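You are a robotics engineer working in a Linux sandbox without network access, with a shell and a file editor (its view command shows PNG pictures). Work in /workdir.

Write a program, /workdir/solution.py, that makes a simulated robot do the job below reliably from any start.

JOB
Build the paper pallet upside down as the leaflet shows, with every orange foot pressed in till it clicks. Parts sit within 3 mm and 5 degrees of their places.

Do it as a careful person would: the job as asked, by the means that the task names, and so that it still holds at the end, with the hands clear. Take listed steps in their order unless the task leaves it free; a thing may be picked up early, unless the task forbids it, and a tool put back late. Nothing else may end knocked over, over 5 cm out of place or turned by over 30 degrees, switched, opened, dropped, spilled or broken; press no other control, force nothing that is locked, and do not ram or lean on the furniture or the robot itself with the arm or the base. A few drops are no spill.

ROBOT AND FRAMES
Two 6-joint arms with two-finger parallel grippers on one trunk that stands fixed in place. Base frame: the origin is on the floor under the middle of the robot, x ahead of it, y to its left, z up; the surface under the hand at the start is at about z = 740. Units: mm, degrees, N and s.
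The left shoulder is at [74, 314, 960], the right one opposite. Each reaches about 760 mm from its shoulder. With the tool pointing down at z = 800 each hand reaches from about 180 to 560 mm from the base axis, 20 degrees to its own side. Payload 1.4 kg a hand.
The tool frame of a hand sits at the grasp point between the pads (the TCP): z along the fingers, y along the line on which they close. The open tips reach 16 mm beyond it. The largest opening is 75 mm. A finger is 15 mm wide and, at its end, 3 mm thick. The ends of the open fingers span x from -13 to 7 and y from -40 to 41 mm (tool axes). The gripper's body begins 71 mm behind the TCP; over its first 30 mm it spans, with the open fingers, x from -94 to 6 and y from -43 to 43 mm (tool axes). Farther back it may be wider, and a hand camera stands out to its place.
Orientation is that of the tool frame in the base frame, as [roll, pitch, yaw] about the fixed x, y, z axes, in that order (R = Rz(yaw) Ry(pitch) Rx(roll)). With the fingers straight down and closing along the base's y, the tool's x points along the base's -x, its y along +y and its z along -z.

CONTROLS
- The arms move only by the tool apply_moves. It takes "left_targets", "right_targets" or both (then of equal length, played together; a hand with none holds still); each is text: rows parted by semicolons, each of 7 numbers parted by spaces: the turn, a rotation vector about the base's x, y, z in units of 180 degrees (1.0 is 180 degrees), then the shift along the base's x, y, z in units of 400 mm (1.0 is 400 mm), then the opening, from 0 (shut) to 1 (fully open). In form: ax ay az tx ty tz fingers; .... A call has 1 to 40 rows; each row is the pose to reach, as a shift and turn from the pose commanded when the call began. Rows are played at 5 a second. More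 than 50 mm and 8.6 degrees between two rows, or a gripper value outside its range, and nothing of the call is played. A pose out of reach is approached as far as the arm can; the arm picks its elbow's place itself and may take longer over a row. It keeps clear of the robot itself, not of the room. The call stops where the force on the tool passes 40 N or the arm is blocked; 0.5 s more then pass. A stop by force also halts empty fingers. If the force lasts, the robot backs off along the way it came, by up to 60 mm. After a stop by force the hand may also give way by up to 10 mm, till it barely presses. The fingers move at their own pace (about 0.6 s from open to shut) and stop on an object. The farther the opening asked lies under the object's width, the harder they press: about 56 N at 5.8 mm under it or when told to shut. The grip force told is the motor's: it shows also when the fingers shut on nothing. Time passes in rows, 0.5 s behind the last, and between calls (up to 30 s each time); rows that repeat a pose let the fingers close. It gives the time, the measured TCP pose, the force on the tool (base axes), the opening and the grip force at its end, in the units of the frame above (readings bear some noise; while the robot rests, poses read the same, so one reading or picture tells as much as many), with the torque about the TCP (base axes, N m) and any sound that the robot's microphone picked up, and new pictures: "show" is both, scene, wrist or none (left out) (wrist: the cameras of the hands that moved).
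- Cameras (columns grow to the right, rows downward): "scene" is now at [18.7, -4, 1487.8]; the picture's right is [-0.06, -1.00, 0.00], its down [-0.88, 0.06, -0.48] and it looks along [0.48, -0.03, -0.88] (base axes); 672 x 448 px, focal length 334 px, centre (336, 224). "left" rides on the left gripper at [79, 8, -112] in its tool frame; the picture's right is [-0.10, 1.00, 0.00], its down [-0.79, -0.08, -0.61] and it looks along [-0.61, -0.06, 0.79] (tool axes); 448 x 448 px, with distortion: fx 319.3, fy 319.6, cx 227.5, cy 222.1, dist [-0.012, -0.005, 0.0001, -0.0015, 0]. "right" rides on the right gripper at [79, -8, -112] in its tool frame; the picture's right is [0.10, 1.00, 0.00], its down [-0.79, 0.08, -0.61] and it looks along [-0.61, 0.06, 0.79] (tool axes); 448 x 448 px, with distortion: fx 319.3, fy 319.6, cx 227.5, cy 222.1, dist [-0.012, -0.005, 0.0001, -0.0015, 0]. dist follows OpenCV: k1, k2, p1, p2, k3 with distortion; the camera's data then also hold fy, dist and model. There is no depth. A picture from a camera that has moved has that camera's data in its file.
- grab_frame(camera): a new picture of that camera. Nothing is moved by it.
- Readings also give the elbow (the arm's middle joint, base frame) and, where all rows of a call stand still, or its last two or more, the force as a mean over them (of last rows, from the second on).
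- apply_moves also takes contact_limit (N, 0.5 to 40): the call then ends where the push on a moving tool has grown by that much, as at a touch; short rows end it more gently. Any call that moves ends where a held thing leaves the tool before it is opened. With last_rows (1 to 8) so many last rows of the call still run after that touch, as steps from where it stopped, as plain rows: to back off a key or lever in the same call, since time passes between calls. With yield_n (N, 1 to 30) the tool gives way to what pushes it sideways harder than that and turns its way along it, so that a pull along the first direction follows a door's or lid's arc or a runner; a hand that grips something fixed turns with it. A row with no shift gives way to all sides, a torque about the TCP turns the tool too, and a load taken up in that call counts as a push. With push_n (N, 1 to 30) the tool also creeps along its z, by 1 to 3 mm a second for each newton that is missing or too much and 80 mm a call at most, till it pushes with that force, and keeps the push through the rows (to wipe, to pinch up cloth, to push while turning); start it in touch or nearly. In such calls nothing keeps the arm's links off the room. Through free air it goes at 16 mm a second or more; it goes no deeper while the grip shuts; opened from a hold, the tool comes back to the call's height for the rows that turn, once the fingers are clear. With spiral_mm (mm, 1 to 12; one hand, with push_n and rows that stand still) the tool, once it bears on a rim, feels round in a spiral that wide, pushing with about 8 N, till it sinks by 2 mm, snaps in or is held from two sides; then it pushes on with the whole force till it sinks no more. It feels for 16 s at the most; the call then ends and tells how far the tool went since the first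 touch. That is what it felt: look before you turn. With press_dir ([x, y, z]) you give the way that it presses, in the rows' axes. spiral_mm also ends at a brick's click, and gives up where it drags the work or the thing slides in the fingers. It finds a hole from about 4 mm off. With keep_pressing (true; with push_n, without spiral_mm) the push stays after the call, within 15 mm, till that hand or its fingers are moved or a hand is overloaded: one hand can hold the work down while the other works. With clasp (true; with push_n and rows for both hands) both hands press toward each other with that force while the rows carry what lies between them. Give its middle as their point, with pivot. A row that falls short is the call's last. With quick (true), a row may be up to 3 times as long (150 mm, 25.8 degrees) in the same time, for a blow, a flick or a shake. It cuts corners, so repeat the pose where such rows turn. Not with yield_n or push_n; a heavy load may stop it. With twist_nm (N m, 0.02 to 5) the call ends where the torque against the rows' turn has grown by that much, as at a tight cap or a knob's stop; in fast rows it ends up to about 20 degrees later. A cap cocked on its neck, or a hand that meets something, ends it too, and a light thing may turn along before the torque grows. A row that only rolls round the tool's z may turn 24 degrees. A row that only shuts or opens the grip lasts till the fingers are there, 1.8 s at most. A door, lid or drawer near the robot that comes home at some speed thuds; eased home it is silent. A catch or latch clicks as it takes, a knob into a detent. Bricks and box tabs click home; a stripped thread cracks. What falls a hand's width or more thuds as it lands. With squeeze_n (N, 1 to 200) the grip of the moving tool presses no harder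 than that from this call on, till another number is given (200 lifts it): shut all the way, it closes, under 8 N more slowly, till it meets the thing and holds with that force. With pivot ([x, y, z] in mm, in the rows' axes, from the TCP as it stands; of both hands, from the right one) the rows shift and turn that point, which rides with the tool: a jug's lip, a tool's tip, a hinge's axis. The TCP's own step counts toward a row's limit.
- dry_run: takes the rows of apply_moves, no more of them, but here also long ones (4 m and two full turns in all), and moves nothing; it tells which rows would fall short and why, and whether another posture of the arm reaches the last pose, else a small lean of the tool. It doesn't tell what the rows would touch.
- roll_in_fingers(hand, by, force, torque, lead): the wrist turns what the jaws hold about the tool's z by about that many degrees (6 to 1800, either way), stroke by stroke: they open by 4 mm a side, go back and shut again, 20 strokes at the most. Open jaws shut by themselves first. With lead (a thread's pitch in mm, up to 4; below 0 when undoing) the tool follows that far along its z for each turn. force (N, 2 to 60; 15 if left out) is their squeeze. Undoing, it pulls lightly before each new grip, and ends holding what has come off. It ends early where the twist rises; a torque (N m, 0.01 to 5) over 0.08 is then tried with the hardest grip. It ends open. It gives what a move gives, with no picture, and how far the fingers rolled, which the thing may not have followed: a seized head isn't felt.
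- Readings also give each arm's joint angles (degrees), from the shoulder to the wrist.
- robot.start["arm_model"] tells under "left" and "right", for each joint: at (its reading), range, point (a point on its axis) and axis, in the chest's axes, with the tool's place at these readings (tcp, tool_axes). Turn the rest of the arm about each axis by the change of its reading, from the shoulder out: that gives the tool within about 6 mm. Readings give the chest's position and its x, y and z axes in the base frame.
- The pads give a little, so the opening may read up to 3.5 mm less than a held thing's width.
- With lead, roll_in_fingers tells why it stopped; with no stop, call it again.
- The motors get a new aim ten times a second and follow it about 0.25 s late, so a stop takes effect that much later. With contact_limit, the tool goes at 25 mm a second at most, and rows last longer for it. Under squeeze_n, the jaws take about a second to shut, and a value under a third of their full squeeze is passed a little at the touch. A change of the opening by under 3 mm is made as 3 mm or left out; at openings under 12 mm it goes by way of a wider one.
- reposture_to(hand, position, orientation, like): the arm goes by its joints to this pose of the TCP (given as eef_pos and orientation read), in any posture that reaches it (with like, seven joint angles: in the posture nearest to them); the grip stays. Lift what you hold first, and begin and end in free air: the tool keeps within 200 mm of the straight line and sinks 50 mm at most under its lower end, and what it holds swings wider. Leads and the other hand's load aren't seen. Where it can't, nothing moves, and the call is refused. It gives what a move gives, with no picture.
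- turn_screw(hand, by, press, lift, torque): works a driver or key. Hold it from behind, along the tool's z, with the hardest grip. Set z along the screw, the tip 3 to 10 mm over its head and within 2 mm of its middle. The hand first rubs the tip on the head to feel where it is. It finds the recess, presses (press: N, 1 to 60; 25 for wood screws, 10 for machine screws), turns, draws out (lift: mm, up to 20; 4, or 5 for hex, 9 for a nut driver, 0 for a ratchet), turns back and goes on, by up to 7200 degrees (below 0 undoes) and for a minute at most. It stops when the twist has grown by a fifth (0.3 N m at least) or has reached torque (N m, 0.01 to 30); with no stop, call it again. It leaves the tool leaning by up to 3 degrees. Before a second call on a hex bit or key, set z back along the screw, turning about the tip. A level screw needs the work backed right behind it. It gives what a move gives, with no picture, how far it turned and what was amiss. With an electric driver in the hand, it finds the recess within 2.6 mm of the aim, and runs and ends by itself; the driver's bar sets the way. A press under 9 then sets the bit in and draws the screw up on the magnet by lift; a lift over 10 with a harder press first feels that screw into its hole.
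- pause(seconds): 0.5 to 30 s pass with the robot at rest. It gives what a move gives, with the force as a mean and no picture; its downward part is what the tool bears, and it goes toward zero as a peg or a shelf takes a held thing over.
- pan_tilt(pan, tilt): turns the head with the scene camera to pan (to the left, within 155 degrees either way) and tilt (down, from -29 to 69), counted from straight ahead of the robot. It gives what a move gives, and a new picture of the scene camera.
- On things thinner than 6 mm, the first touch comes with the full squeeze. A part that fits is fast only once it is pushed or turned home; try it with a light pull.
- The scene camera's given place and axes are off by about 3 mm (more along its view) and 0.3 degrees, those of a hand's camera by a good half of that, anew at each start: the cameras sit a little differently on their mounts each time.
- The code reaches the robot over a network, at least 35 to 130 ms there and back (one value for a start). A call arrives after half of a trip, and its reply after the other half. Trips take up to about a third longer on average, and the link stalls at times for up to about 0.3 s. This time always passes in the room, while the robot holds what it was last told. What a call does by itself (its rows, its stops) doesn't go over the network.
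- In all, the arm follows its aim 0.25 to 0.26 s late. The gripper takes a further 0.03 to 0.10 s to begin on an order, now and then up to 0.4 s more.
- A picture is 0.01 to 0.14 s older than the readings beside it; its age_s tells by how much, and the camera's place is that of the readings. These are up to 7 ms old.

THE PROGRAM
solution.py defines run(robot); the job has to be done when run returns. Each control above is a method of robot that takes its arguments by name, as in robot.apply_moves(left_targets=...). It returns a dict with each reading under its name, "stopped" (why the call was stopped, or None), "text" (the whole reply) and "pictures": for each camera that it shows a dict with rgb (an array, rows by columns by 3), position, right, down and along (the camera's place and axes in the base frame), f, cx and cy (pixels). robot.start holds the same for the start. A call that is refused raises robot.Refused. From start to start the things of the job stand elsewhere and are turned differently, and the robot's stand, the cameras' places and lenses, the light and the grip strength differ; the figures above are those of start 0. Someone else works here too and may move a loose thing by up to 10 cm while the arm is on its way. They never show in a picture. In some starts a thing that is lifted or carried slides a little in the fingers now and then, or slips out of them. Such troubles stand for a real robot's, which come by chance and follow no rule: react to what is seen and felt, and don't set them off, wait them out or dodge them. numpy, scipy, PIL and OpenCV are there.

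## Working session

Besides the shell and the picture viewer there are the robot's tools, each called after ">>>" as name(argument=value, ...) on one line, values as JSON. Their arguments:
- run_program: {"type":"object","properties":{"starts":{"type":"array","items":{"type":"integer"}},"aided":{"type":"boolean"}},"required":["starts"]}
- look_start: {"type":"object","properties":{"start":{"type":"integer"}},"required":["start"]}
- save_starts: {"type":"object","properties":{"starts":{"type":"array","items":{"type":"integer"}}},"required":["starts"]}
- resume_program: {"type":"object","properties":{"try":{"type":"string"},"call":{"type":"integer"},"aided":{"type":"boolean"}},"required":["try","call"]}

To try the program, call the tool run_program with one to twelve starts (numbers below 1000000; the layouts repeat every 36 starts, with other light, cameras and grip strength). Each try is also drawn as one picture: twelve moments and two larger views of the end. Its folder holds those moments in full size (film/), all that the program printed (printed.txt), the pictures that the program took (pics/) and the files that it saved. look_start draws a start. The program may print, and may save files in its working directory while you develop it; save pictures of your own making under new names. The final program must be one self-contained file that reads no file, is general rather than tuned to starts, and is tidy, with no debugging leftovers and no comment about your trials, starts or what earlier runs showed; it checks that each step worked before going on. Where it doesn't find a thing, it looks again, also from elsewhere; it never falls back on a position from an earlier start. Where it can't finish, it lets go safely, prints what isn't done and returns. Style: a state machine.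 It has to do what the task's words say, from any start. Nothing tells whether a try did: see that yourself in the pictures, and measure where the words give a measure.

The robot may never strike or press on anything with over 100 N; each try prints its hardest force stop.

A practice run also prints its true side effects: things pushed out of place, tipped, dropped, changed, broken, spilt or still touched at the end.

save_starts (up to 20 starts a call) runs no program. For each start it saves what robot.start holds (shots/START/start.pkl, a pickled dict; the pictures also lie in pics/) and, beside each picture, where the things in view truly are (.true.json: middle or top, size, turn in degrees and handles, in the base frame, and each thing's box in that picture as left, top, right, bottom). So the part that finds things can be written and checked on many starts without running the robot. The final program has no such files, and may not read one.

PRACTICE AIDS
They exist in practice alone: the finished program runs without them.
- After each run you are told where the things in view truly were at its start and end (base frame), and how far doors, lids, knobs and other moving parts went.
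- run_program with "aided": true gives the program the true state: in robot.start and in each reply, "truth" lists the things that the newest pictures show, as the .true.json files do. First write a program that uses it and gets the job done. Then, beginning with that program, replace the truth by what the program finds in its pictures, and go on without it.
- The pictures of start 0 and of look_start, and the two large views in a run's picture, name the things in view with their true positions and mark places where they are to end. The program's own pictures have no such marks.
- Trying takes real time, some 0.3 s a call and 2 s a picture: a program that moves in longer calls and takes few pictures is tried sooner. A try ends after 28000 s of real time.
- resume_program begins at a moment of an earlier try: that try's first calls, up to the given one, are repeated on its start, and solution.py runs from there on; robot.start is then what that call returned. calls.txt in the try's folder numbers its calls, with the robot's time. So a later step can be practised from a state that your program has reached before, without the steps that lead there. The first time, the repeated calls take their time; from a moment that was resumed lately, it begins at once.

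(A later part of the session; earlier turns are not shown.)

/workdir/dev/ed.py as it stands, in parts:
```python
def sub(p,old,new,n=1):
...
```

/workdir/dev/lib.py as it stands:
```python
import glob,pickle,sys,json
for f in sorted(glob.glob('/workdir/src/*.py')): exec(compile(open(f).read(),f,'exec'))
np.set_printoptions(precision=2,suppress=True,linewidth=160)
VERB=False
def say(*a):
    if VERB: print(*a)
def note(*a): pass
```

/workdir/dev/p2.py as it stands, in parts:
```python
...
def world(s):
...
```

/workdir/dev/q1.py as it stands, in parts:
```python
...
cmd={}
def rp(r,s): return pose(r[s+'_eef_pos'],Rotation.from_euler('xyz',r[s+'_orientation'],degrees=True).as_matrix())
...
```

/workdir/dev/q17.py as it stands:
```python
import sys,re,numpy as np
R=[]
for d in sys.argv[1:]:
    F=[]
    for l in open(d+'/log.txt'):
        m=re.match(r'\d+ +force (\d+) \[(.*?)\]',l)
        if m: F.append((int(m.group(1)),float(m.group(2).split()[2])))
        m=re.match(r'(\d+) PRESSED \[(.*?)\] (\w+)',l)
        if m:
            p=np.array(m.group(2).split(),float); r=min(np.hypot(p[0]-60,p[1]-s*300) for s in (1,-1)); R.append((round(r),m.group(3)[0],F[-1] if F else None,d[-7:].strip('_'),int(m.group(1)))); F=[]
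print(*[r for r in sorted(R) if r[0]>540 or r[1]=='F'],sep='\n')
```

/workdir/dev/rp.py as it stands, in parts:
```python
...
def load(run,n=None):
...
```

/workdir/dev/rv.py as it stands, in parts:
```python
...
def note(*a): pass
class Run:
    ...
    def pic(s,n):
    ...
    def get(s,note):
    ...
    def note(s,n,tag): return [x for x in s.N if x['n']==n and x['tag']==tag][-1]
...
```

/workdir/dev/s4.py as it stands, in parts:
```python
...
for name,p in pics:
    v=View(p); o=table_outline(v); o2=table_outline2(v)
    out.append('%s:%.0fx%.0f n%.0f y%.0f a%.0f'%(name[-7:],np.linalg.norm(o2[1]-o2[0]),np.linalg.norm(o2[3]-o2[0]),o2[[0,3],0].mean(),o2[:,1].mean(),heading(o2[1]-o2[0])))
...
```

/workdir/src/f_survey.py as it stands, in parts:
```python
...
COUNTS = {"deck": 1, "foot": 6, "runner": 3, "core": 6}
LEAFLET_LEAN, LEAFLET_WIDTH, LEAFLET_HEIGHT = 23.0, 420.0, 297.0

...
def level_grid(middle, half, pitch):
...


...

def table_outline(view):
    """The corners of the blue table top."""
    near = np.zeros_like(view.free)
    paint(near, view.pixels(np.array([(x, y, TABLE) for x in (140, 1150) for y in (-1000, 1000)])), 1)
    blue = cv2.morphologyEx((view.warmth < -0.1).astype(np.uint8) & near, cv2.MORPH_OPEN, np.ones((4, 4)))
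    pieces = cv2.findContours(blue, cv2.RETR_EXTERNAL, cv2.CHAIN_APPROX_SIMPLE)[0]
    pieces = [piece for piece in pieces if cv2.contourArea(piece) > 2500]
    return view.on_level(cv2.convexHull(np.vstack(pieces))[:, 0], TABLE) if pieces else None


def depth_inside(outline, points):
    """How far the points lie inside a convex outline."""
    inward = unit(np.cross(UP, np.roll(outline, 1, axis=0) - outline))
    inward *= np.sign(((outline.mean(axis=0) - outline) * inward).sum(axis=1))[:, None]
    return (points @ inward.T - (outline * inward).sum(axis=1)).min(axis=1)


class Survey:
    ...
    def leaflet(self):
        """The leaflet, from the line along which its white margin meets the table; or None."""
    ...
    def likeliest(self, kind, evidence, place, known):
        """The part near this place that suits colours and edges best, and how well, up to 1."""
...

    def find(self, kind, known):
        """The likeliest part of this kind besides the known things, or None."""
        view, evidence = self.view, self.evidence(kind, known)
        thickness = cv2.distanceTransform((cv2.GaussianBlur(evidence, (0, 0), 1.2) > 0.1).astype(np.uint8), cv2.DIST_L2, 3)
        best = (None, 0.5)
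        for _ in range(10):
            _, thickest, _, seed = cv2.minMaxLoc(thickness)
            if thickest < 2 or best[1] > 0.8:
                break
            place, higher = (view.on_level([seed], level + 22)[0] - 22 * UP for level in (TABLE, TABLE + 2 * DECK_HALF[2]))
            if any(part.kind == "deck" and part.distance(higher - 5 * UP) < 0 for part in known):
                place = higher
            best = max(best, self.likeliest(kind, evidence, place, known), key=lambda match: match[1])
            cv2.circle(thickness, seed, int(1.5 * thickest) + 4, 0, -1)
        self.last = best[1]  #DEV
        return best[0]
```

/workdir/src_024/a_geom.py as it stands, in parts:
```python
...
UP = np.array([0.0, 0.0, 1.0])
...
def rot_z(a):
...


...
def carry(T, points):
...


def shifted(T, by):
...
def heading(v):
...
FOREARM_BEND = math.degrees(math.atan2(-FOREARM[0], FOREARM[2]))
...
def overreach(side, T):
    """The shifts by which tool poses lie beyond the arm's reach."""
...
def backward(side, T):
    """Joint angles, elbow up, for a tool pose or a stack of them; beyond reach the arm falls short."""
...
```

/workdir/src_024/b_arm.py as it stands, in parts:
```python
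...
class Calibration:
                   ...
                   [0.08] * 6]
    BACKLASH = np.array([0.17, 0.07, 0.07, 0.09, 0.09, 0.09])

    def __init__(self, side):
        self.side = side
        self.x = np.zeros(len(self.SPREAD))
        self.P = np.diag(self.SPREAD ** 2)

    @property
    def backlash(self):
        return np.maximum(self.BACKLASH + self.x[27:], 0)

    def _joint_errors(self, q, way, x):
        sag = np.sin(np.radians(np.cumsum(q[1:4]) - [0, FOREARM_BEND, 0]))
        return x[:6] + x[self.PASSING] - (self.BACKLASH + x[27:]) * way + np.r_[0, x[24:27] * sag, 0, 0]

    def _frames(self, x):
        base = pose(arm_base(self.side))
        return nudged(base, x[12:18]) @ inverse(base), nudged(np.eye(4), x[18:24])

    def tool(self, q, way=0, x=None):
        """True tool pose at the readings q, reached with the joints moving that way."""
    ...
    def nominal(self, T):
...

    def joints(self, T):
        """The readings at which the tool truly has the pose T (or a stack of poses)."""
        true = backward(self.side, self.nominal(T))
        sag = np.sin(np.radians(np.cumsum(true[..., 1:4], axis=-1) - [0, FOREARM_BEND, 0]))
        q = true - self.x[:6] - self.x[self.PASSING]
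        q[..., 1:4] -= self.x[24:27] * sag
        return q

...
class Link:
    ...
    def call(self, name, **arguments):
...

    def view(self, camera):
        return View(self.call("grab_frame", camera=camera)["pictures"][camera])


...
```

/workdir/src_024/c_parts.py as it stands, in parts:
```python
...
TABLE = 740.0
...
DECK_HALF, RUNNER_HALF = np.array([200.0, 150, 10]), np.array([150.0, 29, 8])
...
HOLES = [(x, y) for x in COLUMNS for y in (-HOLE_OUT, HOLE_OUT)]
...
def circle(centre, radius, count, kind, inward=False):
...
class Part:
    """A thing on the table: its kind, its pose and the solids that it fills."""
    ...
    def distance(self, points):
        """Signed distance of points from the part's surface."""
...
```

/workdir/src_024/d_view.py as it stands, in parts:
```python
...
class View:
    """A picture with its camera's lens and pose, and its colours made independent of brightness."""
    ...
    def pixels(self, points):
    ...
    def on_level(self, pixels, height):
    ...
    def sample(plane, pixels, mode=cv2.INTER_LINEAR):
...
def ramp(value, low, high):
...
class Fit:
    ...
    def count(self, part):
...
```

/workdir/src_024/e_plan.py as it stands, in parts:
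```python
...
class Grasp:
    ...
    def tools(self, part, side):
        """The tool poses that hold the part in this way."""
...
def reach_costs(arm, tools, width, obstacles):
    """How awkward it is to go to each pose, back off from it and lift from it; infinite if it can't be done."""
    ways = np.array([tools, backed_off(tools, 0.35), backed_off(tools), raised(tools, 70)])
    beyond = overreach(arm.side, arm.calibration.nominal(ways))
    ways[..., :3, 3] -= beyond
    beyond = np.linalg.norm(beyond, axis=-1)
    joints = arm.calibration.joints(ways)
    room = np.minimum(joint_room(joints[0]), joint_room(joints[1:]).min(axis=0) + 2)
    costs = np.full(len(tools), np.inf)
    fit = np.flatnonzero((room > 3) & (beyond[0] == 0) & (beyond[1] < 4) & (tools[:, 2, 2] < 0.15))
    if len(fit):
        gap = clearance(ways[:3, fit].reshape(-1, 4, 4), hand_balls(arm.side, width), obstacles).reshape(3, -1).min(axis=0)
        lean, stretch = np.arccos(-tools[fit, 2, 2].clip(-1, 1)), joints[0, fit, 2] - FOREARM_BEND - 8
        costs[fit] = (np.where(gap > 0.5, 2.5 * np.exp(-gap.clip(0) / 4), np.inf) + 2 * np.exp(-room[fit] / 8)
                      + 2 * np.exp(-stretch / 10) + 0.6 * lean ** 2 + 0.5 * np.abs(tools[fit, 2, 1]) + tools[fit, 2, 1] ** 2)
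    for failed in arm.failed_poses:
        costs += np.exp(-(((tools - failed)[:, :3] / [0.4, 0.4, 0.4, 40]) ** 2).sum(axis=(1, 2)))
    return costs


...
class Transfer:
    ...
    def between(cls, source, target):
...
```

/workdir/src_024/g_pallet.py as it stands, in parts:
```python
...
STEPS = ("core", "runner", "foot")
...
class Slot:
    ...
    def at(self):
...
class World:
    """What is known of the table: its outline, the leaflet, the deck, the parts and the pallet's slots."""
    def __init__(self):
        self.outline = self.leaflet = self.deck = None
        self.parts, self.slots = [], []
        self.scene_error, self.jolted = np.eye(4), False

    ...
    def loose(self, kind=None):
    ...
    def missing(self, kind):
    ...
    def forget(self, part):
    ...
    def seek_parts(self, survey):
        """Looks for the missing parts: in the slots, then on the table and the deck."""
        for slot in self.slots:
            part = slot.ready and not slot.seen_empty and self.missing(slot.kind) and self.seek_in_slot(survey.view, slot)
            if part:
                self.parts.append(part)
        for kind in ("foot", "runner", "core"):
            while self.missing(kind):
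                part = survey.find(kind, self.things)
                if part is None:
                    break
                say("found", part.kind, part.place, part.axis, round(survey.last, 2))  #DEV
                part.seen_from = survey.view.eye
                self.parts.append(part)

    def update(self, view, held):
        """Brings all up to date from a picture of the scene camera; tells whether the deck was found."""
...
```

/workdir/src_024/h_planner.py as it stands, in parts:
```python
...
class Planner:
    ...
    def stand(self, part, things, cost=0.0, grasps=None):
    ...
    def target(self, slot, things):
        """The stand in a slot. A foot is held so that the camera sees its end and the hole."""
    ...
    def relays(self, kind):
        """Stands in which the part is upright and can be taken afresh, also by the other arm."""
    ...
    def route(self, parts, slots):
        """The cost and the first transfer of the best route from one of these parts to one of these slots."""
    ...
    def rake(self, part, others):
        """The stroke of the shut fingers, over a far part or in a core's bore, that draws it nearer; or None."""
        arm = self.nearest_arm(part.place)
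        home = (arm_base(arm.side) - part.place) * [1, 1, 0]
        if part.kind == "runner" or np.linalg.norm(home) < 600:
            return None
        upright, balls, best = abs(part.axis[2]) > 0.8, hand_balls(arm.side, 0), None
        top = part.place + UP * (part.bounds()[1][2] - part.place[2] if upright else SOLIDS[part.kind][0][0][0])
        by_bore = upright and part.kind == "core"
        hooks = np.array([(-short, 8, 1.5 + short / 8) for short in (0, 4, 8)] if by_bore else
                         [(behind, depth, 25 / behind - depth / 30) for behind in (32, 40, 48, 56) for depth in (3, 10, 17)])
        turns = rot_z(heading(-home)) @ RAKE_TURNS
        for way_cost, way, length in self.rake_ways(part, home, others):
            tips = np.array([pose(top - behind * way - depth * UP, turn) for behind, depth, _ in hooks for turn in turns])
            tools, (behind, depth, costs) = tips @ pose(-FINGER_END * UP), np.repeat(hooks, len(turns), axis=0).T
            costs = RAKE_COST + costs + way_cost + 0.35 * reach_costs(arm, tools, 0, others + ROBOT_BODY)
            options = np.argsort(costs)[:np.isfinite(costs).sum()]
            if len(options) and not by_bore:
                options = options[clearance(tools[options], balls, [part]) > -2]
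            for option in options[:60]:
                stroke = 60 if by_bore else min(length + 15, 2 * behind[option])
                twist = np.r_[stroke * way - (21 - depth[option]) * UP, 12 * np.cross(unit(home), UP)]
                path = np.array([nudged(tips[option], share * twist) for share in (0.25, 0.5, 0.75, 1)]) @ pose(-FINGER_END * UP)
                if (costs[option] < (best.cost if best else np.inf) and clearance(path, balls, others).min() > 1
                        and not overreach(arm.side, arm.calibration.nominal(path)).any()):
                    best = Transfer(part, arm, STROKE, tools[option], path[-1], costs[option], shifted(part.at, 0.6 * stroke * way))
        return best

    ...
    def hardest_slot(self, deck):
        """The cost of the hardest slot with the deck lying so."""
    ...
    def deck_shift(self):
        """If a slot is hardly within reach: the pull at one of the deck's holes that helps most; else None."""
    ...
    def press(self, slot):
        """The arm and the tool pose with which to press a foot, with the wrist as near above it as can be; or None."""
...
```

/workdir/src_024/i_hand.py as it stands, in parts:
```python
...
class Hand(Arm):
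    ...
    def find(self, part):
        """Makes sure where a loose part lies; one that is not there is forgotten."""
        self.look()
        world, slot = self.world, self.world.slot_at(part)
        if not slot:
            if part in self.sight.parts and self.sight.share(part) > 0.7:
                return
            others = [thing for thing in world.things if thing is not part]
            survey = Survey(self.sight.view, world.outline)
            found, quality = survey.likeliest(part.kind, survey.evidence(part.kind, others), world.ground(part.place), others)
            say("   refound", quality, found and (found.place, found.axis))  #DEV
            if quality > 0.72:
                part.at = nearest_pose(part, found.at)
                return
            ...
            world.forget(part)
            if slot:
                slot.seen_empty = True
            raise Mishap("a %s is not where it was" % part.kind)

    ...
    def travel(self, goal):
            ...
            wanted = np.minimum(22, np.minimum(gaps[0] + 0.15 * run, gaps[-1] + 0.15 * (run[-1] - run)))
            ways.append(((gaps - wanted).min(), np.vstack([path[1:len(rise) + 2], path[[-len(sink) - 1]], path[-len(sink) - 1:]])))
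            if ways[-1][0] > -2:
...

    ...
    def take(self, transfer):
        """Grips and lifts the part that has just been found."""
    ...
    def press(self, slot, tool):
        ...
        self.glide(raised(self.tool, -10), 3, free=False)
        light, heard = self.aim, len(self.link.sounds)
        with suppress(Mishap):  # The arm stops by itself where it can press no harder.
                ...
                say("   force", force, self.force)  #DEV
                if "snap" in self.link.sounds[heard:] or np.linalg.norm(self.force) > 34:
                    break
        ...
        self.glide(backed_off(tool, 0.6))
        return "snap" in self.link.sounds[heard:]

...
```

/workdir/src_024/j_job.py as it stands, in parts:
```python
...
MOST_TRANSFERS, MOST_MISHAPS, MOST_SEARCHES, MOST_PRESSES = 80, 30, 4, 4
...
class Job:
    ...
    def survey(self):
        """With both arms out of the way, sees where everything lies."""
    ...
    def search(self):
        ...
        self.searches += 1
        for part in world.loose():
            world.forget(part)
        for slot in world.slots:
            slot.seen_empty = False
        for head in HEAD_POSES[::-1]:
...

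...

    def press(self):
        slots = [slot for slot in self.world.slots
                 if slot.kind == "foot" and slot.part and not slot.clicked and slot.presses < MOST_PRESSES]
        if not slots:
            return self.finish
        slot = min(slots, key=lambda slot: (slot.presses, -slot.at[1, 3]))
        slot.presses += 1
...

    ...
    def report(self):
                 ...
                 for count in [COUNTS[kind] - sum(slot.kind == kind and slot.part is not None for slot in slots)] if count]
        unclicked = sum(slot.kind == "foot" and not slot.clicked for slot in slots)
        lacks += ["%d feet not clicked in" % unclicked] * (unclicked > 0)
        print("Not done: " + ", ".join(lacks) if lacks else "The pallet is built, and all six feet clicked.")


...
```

View /workdir/dev/a.png

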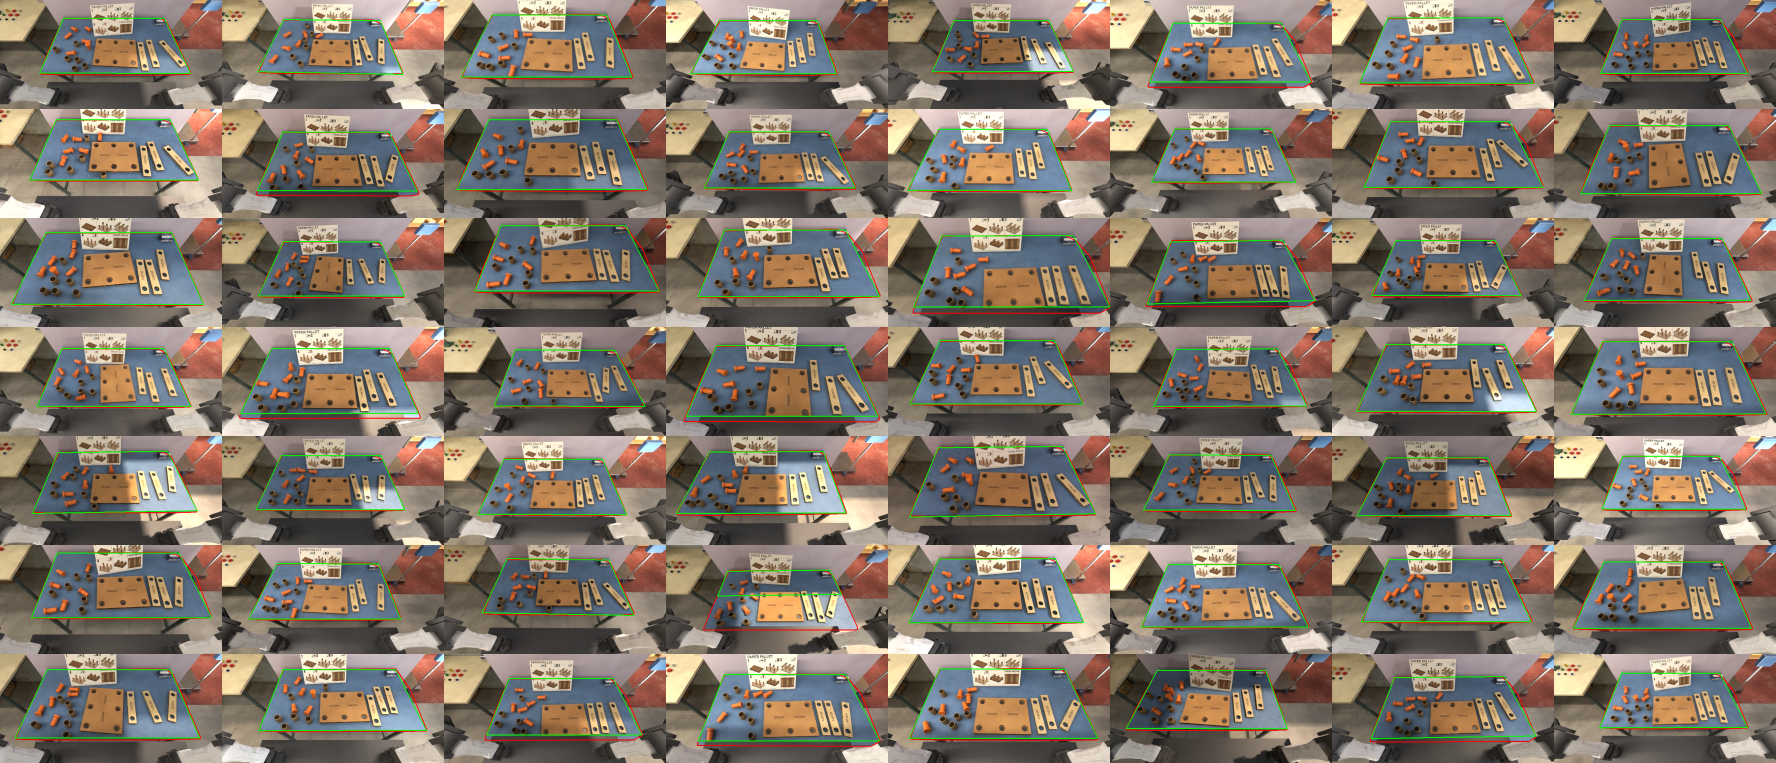

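```bash
cd /workdir && python - <<'EOF'
exec(open('dev/ed.py').read())
between('src/f_survey.py','def table_outline(view):','def depth_inside(','''def table_outline(view):
    """The corners of the table top, where its rectangle covers the most blue; or None."""
    blue, best = ramp(-view.warmth, 0.03, 0.22) * view.free, (0.3, None)
    for yaw in range(-12, 13, 1):
        grid = level_grid(np.zeros(3), 1000, 10)[:, 40:161] @ rot_z(yaw).T + [600, 0, TABLE]
        cover = cv2.blur(view.sample(blue, view.pixels(grid)), (TABLE_HALF[0] // 5 + 1, TABLE_HALF[1] // 5 + 1),
                         borderType=cv2.BORDER_CONSTANT)
        _, most, _, spot = cv2.minMaxLoc(cover)
        if most > best[0]:
            best = (most, grid[spot[::-1]] + TABLE_HALF * np.array([[1, 1, 0], [1, -1, 0], [-1, -1, 0], [-1, 1, 0]]) @ rot_z(yaw).T)
    return best[1]


''')
sub('src/f_survey.py','LEAFLET_LEAN, LEAFLET_WIDTH','TABLE_HALF = np.array([360, 650, 0])\nLEAFLET_LEAN, LEAFLET_WIDTH')
sub('src/f_survey.py','range(-12, 13, 1)','range(-12, 13)')
between('src/f_survey.py','    def find(self, kind, known):',None,'''    def find(self, kind, known, doubted=()):
        """The likeliest part of this kind besides the known things, or None. At doubted places it has to be plain."""
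        view, evidence = self.view, self.evidence(kind, known)
        blobs = cv2.morphologyEx((cv2.GaussianBlur(evidence, (0, 0), 1.2) > 0.25).astype(np.uint8), cv2.MORPH_CLOSE, np.ones((5, 5)))
        thickness, best = cv2.distanceTransform(blobs, cv2.DIST_L2, 3), (None, 0.52)
        for _ in range(12):
            _, thickest, _, seed = cv2.minMaxLoc(thickness)
            if thickest < 2 or best[1] > 0.8:
                break
            place, higher = (view.on_level([seed], level + 22)[0] - 22 * UP for level in (TABLE, TABLE + 2 * DECK_HALF[2]))
            if any(part.kind == "deck" and part.distance(higher - 5 * UP) < 0 for part in known):
                place = higher
            part, quality = self.likeliest(kind, evidence, place, known)
            if part:
                quality -= 0.12 * sum(np.linalg.norm(part.place - spot) < 40 for spot in doubted)
                best = max(best, (part, quality), key=lambda match: match[1])
            cv2.circle(thickness, seed, int(1.5 * thickest) + 4, 0, -1)
        self.last = best[1]  #DEV
        return best[0]
''')
sub('src/g_pallet.py','        self.parts, self.slots = [], []\n','        self.parts, self.slots, self.doubted = [], [], []\n')
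sub('src/g_pallet.py','part = survey.find(kind, self.things)\n                if part is None','part = survey.find(kind, self.things, self.doubted)\n                if part is None')
sub('src/i_hand.py','''            if slot:
                slot.seen_empty = True
''','''            world.doubted.append(part.place)
            if slot:
                slot.seen_empty = True
''')
sub('src/j_job.py','''        for part in world.loose():
            world.forget(part)
''','''        for part in world.loose():
            world.forget(part)
        del world.doubted[::2]
''')
# reach
sub('src/b_arm.py','''    def joints(self, T):
        """The readings at which the tool truly has the pose T (or a stack of poses)."""
        true = backward(self.side, self.nominal(T))
''','''    def overreach(self, T):
        """The shifts by which true tool poses lie beyond reach; neither they nor the read ones may stretch the arm."""
        true, read = overreach(self.side, T), overreach(self.side, self.nominal(T))
        return np.where(np.linalg.norm(true, axis=-1, keepdims=True) > np.linalg.norm(read, axis=-1, keepdims=True), true, read)

    def joints(self, T):
        """The readings at which the tool truly has the pose T (or a stack of poses), or comes nearest to it."""
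        T = np.array(T)
        T[..., :3, 3] -= self.overreach(T)
        true = backward(self.side, self.nominal(T))
''')
sub('src/e_plan.py','beyond = overreach(arm.side, arm.calibration.nominal(ways))','beyond = arm.calibration.overreach(ways)')
sub('src/e_plan.py','''        lean, stretch = np.arccos(-tools[fit, 2, 2].clip(-1, 1)), joints[0, fit, 2] - FOREARM_BEND - 8
''','''        lean = np.arccos(-tools[fit, 2, 2].clip(-1, 1))
        bend = np.minimum(joints[0, fit, 2], backward(arm.side, tools[fit])[:, 2]) - FOREARM_BEND - 8
''')
sub('src/e_plan.py','np.exp(-stretch / 10)','np.exp(-bend / 10)')
sub('src/h_planner.py','not overreach(arm.side, arm.calibration.nominal(path)).any()','not arm.calibration.overreach(path).any()')
# lead flips at the start of the long move
sub('src/i_hand.py','path[1:len(rise) + 2]','path[1:len(rise) + 3]')
# clicks
sub('src/b_arm.py','''    def view(self, camera):
        return View(self.call("grab_frame"''','''    @property
    def clicks(self):
        return sum(sound.count("snap") for sound in self.sounds)

    def view(self, camera):
        return View(self.call("grab_frame"''')
sub('src/i_hand.py','light, heard = self.aim, len(self.link.sounds)','light, clicks = self.aim, self.link.clicks')
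sub('src/i_hand.py','if "snap" in self.link.sounds[heard:] or','if self.link.clicks > clicks or')
sub('src/i_hand.py','return "snap" in self.link.sounds[heard:]','return self.link.clicks > clicks')
sub('src/j_job.py','''    def press(self):
        slots = [slot for slot in self.world.slots
                 if slot.kind == "foot" and slot.part and not slot.clicked and slot.presses < MOST_PRESSES]
''','''    def press(self):
        """Presses each foot, and again while a click is lacking: a foot may have clicked as it was put in."""
        feet = [slot for slot in self.world.slots if slot.kind == "foot" and slot.part]
        most = MOST_PRESSES if self.link.clicks < len(feet) else 1
        slots = [slot for slot in feet if not slot.clicked and slot.presses < most]
''')
sub('src/j_job.py','''        unclicked = sum(slot.kind == "foot" and not slot.clicked for slot in slots)
''','''        unclicked = COUNTS["foot"] - self.link.clicks
''')
EOF
sed -i 's/o2=table_outline2(v)/o2=o/' dev/s4.py; python dev/s4.py | cut -c1-1900; head -30 dev/s1.py
```

```text
0:1300x720 n630 y-30 a-90; 1:1300x720 n630 y30 a-90; 2:1300x720 n620 y60 a-90; 3:1300x720 n597 y120 a-89; 4:1300x720 n630 y-30 a-90; 5:1300x720 n540 y-79 a-91; 6:1300x720 n570 y-20 a-90; 7:1300x720 n620 y-80 a-90; 8:1300x720 n670 y-20 a-90; 9:1300x720 n530 y-40 a-90; 10:1300x720 n620 y20 a-90; 11:1300x720 n560 y-20 a-90; 12:1300x720 n570 y70 a-90; 13:1300x720 n620 y-20 a-90; 14:1300x720 n620 y-80 a-90; 15:1300x720 n570 y-40 a-90; 16:1300x720 n570 y20 a-90; 17:1300x720 n560 y20 a-90; 18:1300x720 n670 y-81 a-91; 19:1300x720 n620 y-90 a-90; 20:1300x720 n510 y-91 a-89; 21:1300x720 n540 y-79 a-91; 22:1300x720 n580 y-30 a-90; 23:1300x720 n549 y-21 a-89; 24:1300x720 n570 y-20 a-90; 25:1300x720 n520 y30 a-90; 26:1300x720 n570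 y-130 a-90; 27:1300x720 n520 y-30 a-90; 28:1300x720 n620 y20 a-90; 29:1300x720 n570 y-80 a-90; 30:1300x720 n570 y-30 a-90; 31:1300x720 n570 y-30 a-90; 32:1300x720 n609 y-30 a-89; 33:1300x720 n620 y30 a-90; 34:1300x720 n570 y30 a-90; 35:1300x720 n597 y120 a-89; _start0:1300x720 n620 y-20 a-90; _start1:1300x720 n620 y10 a-90; start12:1300x720 n570 y70 a-90; start14:1300x720 n620 y-80 a-90; start18:1300x720 n670 y-80 a-90; _start2:1300x720 n620 y70 a-90; _start8:1300x720 n680 y-30 a-90; _start9:1300x720 n520 y-30 a-90; start10:1300x720 n620 y20 a-90; start11:1300x720 n570 y-30 a-90; start13:1300x720 n620 y-30 a-90; start16:1300x720 n558 y19 a-89; start17:1300x720 n558 y19 a-89; start19:1300x720 n620 y-80 a-90; start20:1300x720 n530 y-70 a-90; start21:1300x720 n520 y-90 a-90; start22:1300x720 n580 y-30 a-90; _start3:1300x720 n633 y120 a-91; _start5:1300x720 n550 y-79 a-91; _start7:1300x720 n620 y-80 a-90
exec(open('/workdir/dev/lib.py').read()); import time
D=pickle.load(open('data/scenes.pkl','rb')); out={}; ims=[]
def draw(im,v,parts,sc):
    for p in parts:
        for h in p.hulls(): cv2.polylines(im,[cv2.convexHull(((v.pixels(h)+.5)*sc*8).astype(np.int32))],True,(0,255,0),1,cv2.LINE_AA,3)
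show=[int(a) for a in sys.argv[1:]]
for s in show or range(36):
    t0=time.time(); v=View(D[s]['pic']); S=Survey(v,table_outline(v)); lf=S.leaflet(); W=[lf] if lf else []; note=[]
    for k in COUNTS:
        for i in range(COUNTS[k]+(k!='deck')):
            p=S.find(k,W)
            if p is None:
                if i<COUNTS[k]: note.append('MISS '+k)
                break
            if i==COUNTS[k]: note.append('extra %s %s %.2f'%(k,p.place.round(),S.last)); break
            if S.last<.7: note.append('%s %.2f'%(k,S.last))
            W.append(p)
    E=[]
    for t in D[s]['truth']:
        k=t['name'][7:]; c=[p for p in W if p.kind==k]
        if c: E.append(min((p.place-t['centre'] for p in c),key=np.linalg.norm))
    E=np.array(E); m=np.median(E,0)
    print(s,'%.1fs'%(time.time()-t0),lf and (*lf.place[:2].round().tolist(),round(heading(lf.at[:3,0])),round(lf.solids[0][0][1])),m,'max %.1f'%np.linalg.norm(E-m,axis=1).max(),*note)
    out[s]=([(p.kind,p.at,p.solids) for p in W],table_outline(v))
    if show:
        im=cv2.resize(D[s]['pic']['rgb'][:,:,::-1],None,fx=2,fy=2,interpolation=cv2.INTER_CUBIC); draw(im,v,W,2); ims.append(im[100:700,150:1050])
if show:
    if len(ims)%2: ims.append(ims[0]*0)
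    cv2.imwrite('dev/a.png',np.vstack([np.hstack(ims[i:i+2]) for i in range(0,len(ims),2)]))
else: pickle.dump(out,open('data/worlds.pkl','wb'))
```

View /workdir/dev/a.png

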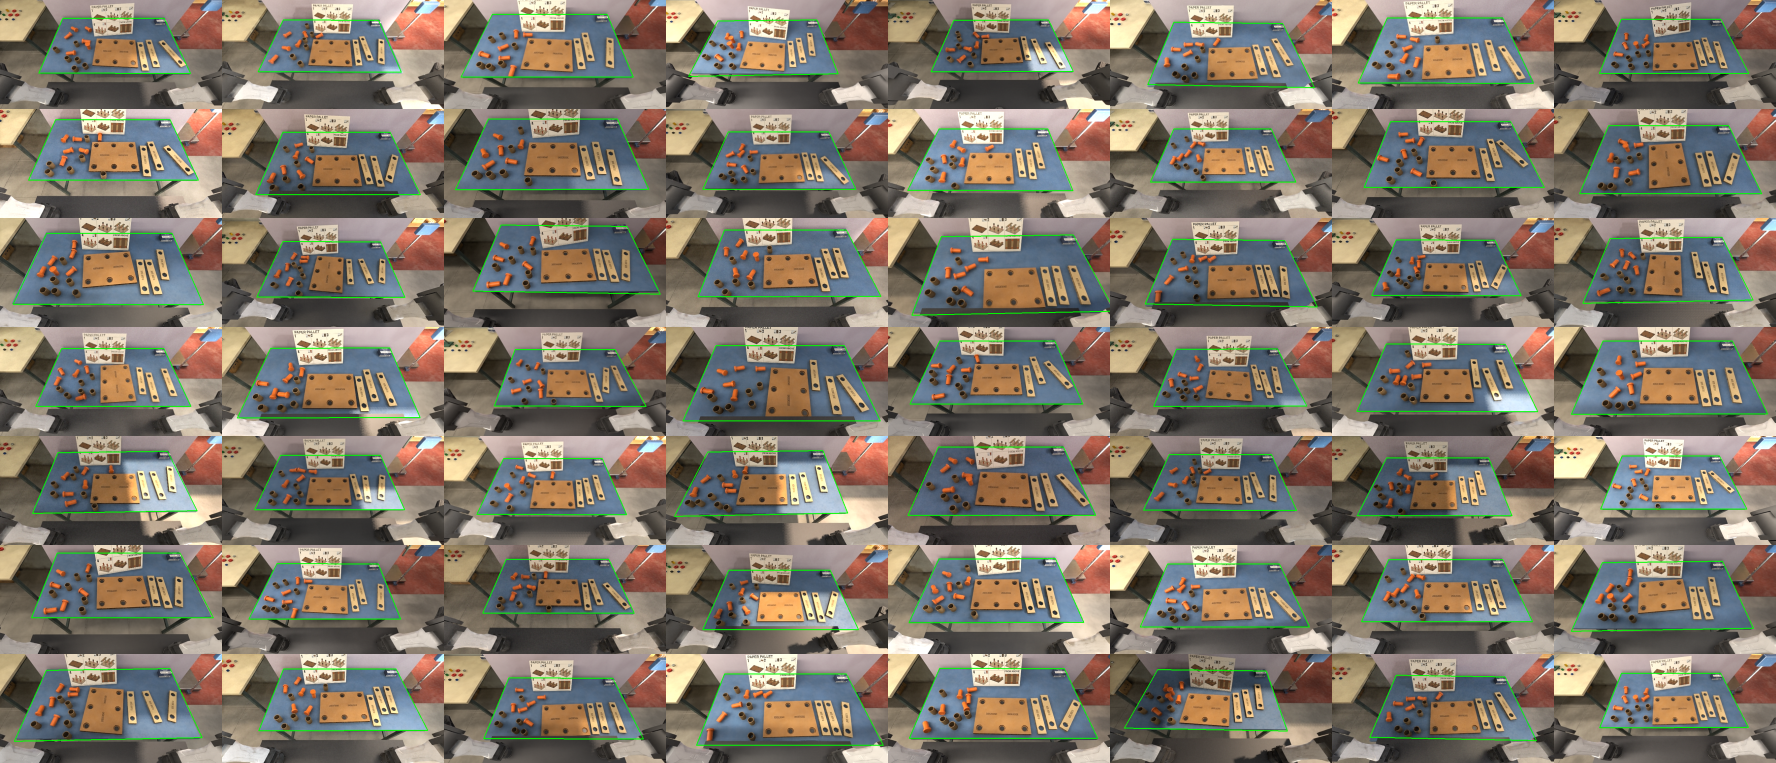

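```bash
cd /workdir && cat > dev/s5.py <<'EOF'
# first surveys of all stored pictures against the truth
exec(open('/workdir/dev/rv.py').read())
D=pickle.load(open('data/scenes.pkl','rb')); pics=[(str(s),D[s]['pic'],D[s]['truth']) for s in sorted(D)]
for run in sorted(glob.glob('runs/0[2-9]*_*')):
    r=Run(run)
    if r.C[3][2].get('truth'): pics.append((run[5:],r.pic(4),r.C[3][2]['truth']))
for name,p,truth in pics[int(sys.argv[1])::2]:
    w=World(); w.update(View(p),[]); note=[]
    for t in truth:
        c=[q for q in w.things if q.kind==t['name'][7:]]; d=min([np.linalg.norm(q.place-t['centre']) for q in c] or [999])
        if d>11: note.append('%s %s off %.0f'%(t['name'][7:],t['centre'],d))
    if note or any(map(w.missing,STEPS)): print(name,[w.missing(k) for k in STEPS],note)
EOF
(python dev/s5.py 0 & python dev/s5.py 1; wait)
```

```text
13 [0, 0, 0] ['foot [499.0, 225.0, 761.0] off 25']
```

```bash
cd /workdir && cat > /tmp/a.py <<'EOF'
exec(open('/workdir/dev/rp.py').read())
job=load('runs/024_start17',161); w=job.world; P=job.planner
print(w.deck.place,heading(w.deck.at[:3,0]),w.leaflet.place,heading(w.leaflet.at[:3,0]))
for p in w.loose(): print(p.kind,p.place)
for s in w.slots:
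    if s.kind=='runner':
        t=P.target(s,w.things); print(s.at[:3,3],[(o[0].side[0],o[1].along,o[1].lean,round(c,1)) for o,c in sorted(zip(t.options,t.costs),key=lambda x:x[1])[:6]])
        print('  ',P.route(w.loose('runner'),[s])[0])
for r in P.relays('runner'): print('relay',r.part.place,[(o[0].side[0],o[1].along,o[1].lean,round(c,1)) for o,c in sorted(zip(r.options,r.costs),key=lambda x:x[1])[:40:4]])
for p in w.loose('runner'):
    r=P.stand(p,w.things); print('src',p.place,[(o[0].side[0],o[1].along,o[1].lean,round(c,1)) for o,c in sorted(zip(r.options,r.costs),key=lambda x:x[1])[:20:4]])
EOF
python /tmp/a.py | sed 's/np.float64//g'; sed -n 1,45p runs/024_start17/log.txt | grep -E "deck|world|=="
```

```text
[439.72  49.47 750.  ] 175.01176901600041 [785.79 159.45 870.44] 5.04845555119455
foot [581.81 327.11 761.  ]
foot [426.7  555.11 761.  ]
foot [501.35 486.86 761.  ]
foot [338.69 419.54 761.  ]
foot [650.37 457.79 761.  ]
foot [635.79 326.03 761.  ]
runner [ 479.21 -502.18  748.  ]
runner [ 475.86 -327.04  748.  ]
runner [ 468.89 -165.37  748.  ]
[599.12  35.56 812.  ] [('l', -90, -45, (inf)), ('l', -90, -36, (inf)), ('l', -90, -27, (inf)), ('l', -90, -18, (inf)), ('l', -90, -9, (inf)), ('l', -90, 0, (inf))]
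   inf
[439.72  49.47 812.  ] [('l', -45, -18, (0.5)), ('l', -60, -9, (0.5)), ('l', -60, 0, (0.5)), ('l', -75, 0, (0.6)), ('r', -45, -18, (0.6)), ('l', -60, -18, (0.7))]
   2.0089863799452736
[280.33  63.38 812.  ] [('l', -60, 0, (0.4)), ('l', -60, 9, (0.4)), ('l', -45, -18, (0.5)), ('l', -60, -9, (0.5)), ('r', -45, -18, (0.5)), ('r', -60, -9, (0.5))]
   1.8233530302950567
relay [519.42  42.52 768.  ] [('l', -45, -18, (1.6)), ('l', -60, -9, (1.8)), ('l', -75, -9, (1.9)), ('l', -45, -36, (2.0)), ('l', -15, -45, (2.0)), ('r', -75, -27, (2.1)), ('r', -60, -36, (2.2)), ('l', -75, 0, (2.2)), ('l', 75, 9, (2.3)), ('r', -90, -27, (2.3))]
relay [360.03  56.43 768.  ] [('l', -45, -18, (1.4)), ('l', -60, -9, (1.4)), ('l', -75, 0, (1.5)), ('l', -75, -9, (1.6)), ('r', -75, -9, (1.6)), ('r', -75, 0, (1.7)), ('r', -75, -18, (1.7)), ('l', -60, -27, (1.8)), ('l', 90, 18, (1.8)), ('l', 60, 0, (1.9))]
src [ 479.21 -502.18  748.  ] [('r', -45, -18, (1.4)), ('r', -75, -9, (1.6)), ('r', -30, -36, (1.7)), ('r', -90, -18, (1.9)), ('r', 15, -18, (2.0))]
src [ 475.86 -327.04  748.  ] [('r', -45, -18, (1.4)), ('r', -75, 0, (1.5)), ('r', -75, 9, (1.7)), ('r', -30, -36, (1.7)), ('r', 0, -18, (1.9))]
src [ 468.89 -165.37  748.  ] [('r', -45, -18, (1.4)), ('r', -75, 0, (1.6)), ('r', -75, -18, (1.7)), ('r', -90, 9, (1.8)), ('r', -45, -36, (1.9))]
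0 == prepare
3 == survey
4 deck 0.00202294160612837 0.9961832061068703
4    world [447.0, 53.0, 750.0] -5.0 [3.6 2.8] missing [0, 0, 0] bad []
4 == calibrate
18 == plan
18 == pull_deck
26 == survey
28 deck 11.84248815336116 1.0
28    world [436.0, 46.0, 750.0] -5.0 [3.  3.2] missing [0, 0, 0] bad []
28 == plan
28 == sight
30 == take
36 == seat
```

```bash
cd /workdir && python dev/q1.py runs/024_start17 19 28; sed -n '/^18 == pull/,/^28 /p' runs/024_start17/log.txt; cat > /tmp/a.py <<'EOF'
exec(open('/workdir/dev/rp.py').read())
job=load('runs/024_start17',18); w=job.world; P=job.planner
t=P.deck_shift(); print(t.arm.side,t.take[:3,3],t.put[:3,3],t.grasp.lean,t.cost,t.take[:3,:3], P.hardest_slot(w.deck))
print([carry(w.deck.at,[x,y,0]) for x,y in HOLES])
for d in (0,10,20,30,40,50): print(d,P.hardest_slot(Part('deck',shifted(w.deck.at,[-d,0,0]))))
r=job.link.robot.r
cv2.imwrite('dev/a.png',np.hstack([cv2.imread(r.F[20]),cv2.imread(r.F[4])[:,100:550],cv2.imread(r.F[28])[:,100:550]]))
EOF
python /tmp/a.py
```

```text
19 right 22 shift [ 181.01  474.17 -200.63] turn [ 4.58 -6.62 94.62] at [276.2, -53.1, 829.2] [177.9, 7.6, -129.6] F [0.8, 0.1, 1.7]   53.6
21 right 4 shift [ 10.41  -4.18 -34.29] turn [-0.98 -1.19  0.14] at [283.7, -54.3, 794.5] [178.5, 7.5, -129.8] F [0.6, 0.6, 2.3]   55.2
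22 right 4 shift [  0.44   0.59 -14.35] turn [ 0.29  0.05 -0.35] at [285.5, -52.8, 780.4] [178.6, 7.9, -129.9] F [0.9, 0.3, 2.1]   56.6
23 right 5 shift [ -2.57   1.76 -19.4 ] turn [ 0.71  0.72 -0.06] at [284.8, -52.9, 764.5] [178.2, 7.6, -130.0] F [-0.9, 0.8, 6.7]   58.3
24 right 14 shift [-40.08 -19.19  11.34] turn [ 0.81 -2.31 -0.16] at [252.8, -68.9, 766.0] [179.3, 11.0, -130.0] F [3.5, 2.2, 0.3]   61.7
25 right 4 shift [17.23  9.86 -1.43] turn [ 0.82 -0.29  0.48] at [257.9, -66.4, 765.8] [179.3, 10.7, -130.3] F [-2.2, -2.1, 0.8]   63.2
26 right 8 shift [ 1.91  2.37 90.09] turn [ 0.94 -1.94 -0.45] at [257.6, -66.6, 844.8] [179.4, 11.1, -130.1] F [-1.0, -0.2, -3.0]   65.4
27 right 21 shift [-168.08 -464.61  176.24] turn [ -2.18  12.87 -94.45] at [94.7, -527.8, 1022.1] [-179.5, -0.5, 134.9] F [0.6, 0.4, -2.3]   70.2
18 == pull_deck
20    look d113/124 r6/6 [-2.3 -2.5  0.2  0.2 -0.1  0.1]
22    approach [ 1.7 -0.5  0.2]
26 == survey
28 deck 11.84248815336116 1.0
right [283.26 -37.95 763.9 ] [238.88 -63.07 763.9 ] -12 1.653737533943959 [[-0.63 -0.76  0.13]
 [-0.74  0.65  0.16]
 [-0.21  0.   -0.98]] 20
[array([619.52, 151.46, 750.  ]), array([600.39, -67.7 , 750.  ]), array([460.13, 165.38, 750.  ]), array([441.  , -53.79, 750.  ]), array([300.73, 179.29, 750.  ]), array([281.61, -39.88, 750.  ])]
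0 20
10 20
20 20
30 2.0153224221966406
40 1.6966153919536548
50 1.430901330081227
```

View /workdir/dev/a.png

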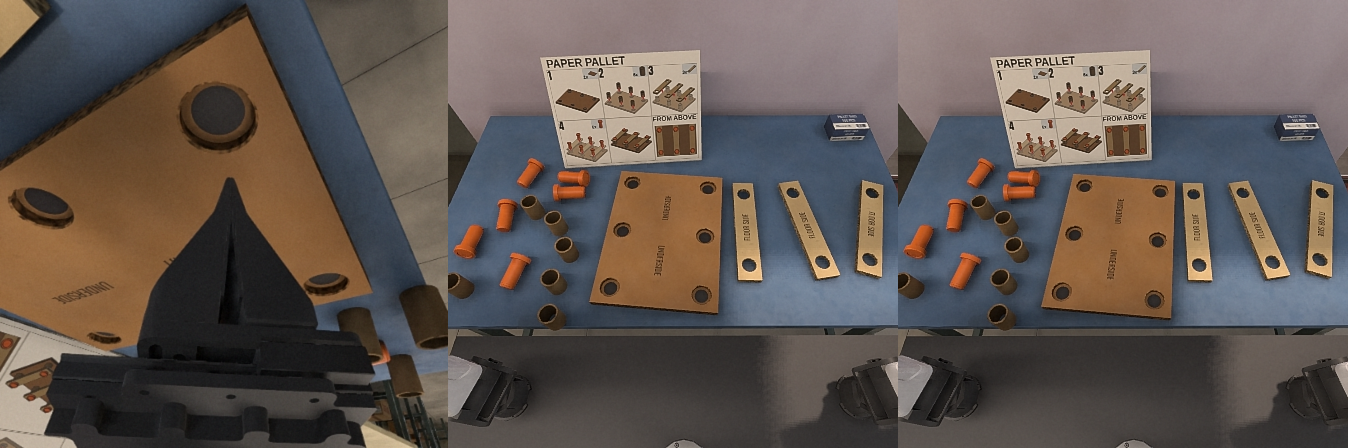

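```bash
cd /workdir && python dev/q17.py runs/024_* | tail -22 | cut -c1-200; cat dev/p2.py; cat dev/p6.py
```

```text
(357, 'F', (32, 32.6), 'start22', 616)
(357, 'F', (36, 36.4), 'start22', 554)
(357, 'F', (36, 36.4), 'start22', 595)
(357, 'F', (36, 37.5), 'start22', 606)
(541, 'T', (24, 20.0), 'start16', 467)
(551, 'T', (12, 18.4), 'start13', 556)
(564, 'T', (16, 21.0), 'start19', 474)
(565, 'T', (20, 16.9), 'start19', 456)
(590, 'T', (24, 19.1), 'start13', 579)
(608, 'T', (24, 20.4), 'start16', 488)
exec(open('/workdir/dev/lib.py').read()); import time
D=pickle.load(open('data/worlds.pkl','rb')); SC=pickle.load(open('data/scenes.pkl','rb'))
class A:
    def __init__(s,side): s.side=side; s.calibration=Calibration(side); s.failed_poses=[]
arms=[A('left'),A('right')]
def world(s):
    W=[Part(*p) for p in D[s][0]]
    for p in W[1:]:
        t=min([t for t in SC[s]['truth'] if p.kind in t['name']],key=lambda t:np.linalg.norm(p.place-t['centre'])); p.at[:2,3]=t['centre'][:2]
    w=World(); w.leaflet,w.deck,w.parts,w.outline=W[0],W[1],W[2:],D[s][1]; w.slots=pallet_slots(w.deck); return w
for s in [int(a) for a in sys.argv[1:] if a.isdigit()]:
    t0=time.time(); w=world(s); P=Planner(arms,w); out=['h%.1f'%P.hardest_slot(w.deck)]
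    t=P.deck_shift()
    if t:
        d=unit(t.put[:3,3]-t.take[:3,3])*DECK_SHIFT; w.deck.at=shifted(w.deck.at,d); out.append('SHIFT%s %.1f'%(d[:2].round(),t.cost))
    for n in range(32):
        free=[x for x in w.slots if x.part is None]
        if not free: break
        free=[x for x in free if x.kind==free[0].kind]
        t=P.next_transfer(free)
        if not t: out.append('STUCK %s %s'%(free[0].kind,[(*p.place[:2].round().tolist(),round(heading(p.axis))) for p in w.loose(free[0].kind)])); break
        g=t.grasp; fetch=g not in GRASPS[t.part.kind]
        if fetch: P.fetched+=[t.part]*bool(g.width); out.append('[%d:%s%s(%d,%d)a%dl%ds%dk%d:%.1f]'%(n,t.part.kind[0],t.arm.side[0].upper(),*t.part.place[:2],g.along,g.lean,g.short,g.skew,t.cost)+'RAKE%s'%(t.goal[:2,3]-t.part.place[:2]).round()*(not g.width) if t.cost>2.3 or n<6 or not g.width else '+')
        elif t.cost>3.9 or t.part.kind!='foot' and (t.cost>1.9 or not t.slot): out.append('%s%s%d%s:%.1f'%(t.part.kind[0],t.arm.side[0].upper(),g.lean,'' if t.slot else '^',t.cost))
        t.part.at=t.slot.at if t.slot else t.goal
        if t.slot:
            t.slot.fill(t.part)
            if t.slot.kind=='foot' and not P.press(t.slot): out.append('NOPRESS')
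    print(s,'%.0fs'%(time.time()-t0),n,' '.join(out),flush=True)
exec(open('/workdir/dev/p2.py').read().split('for s in [int')[0])
for s in range(36):
    w=world(s); P=Planner(arms,w)
    for p in w.loose():
        b=arm_base(P.nearest_arm(p.place).side); d=(p.place-b)*[1,1,0]
        if np.linalg.norm(d)>665 and p.kind!='runner':
            others=[t for t in w.things if t.kind not in ('foot','core')]
            r=P.rake(p,others); st=Stand(p,arms,AWKWARD_GRASPS[p.kind],others+[p]+ROBOT_BODY); g=st.options[st.costs.argmin()][1]
            print(s,p.kind,p.place[:2].round(),'r%d a%d'%(np.linalg.norm(d),(heading(p.axis)-heading(d)+180)%360-180),[(round(c,1),round(heading(x)),int(l)) for c,x,l in P.rake_ways(p,-d,others)],'rake',r and (round(r.cost,1),'lean %d'%angle_between(r.take[:3,2],-UP),round(heading(r.goal[:3,3]-p.place))),'grasp %.1f'%st.costs.min(),(g.along,g.lean,g.short,g.skew))
```

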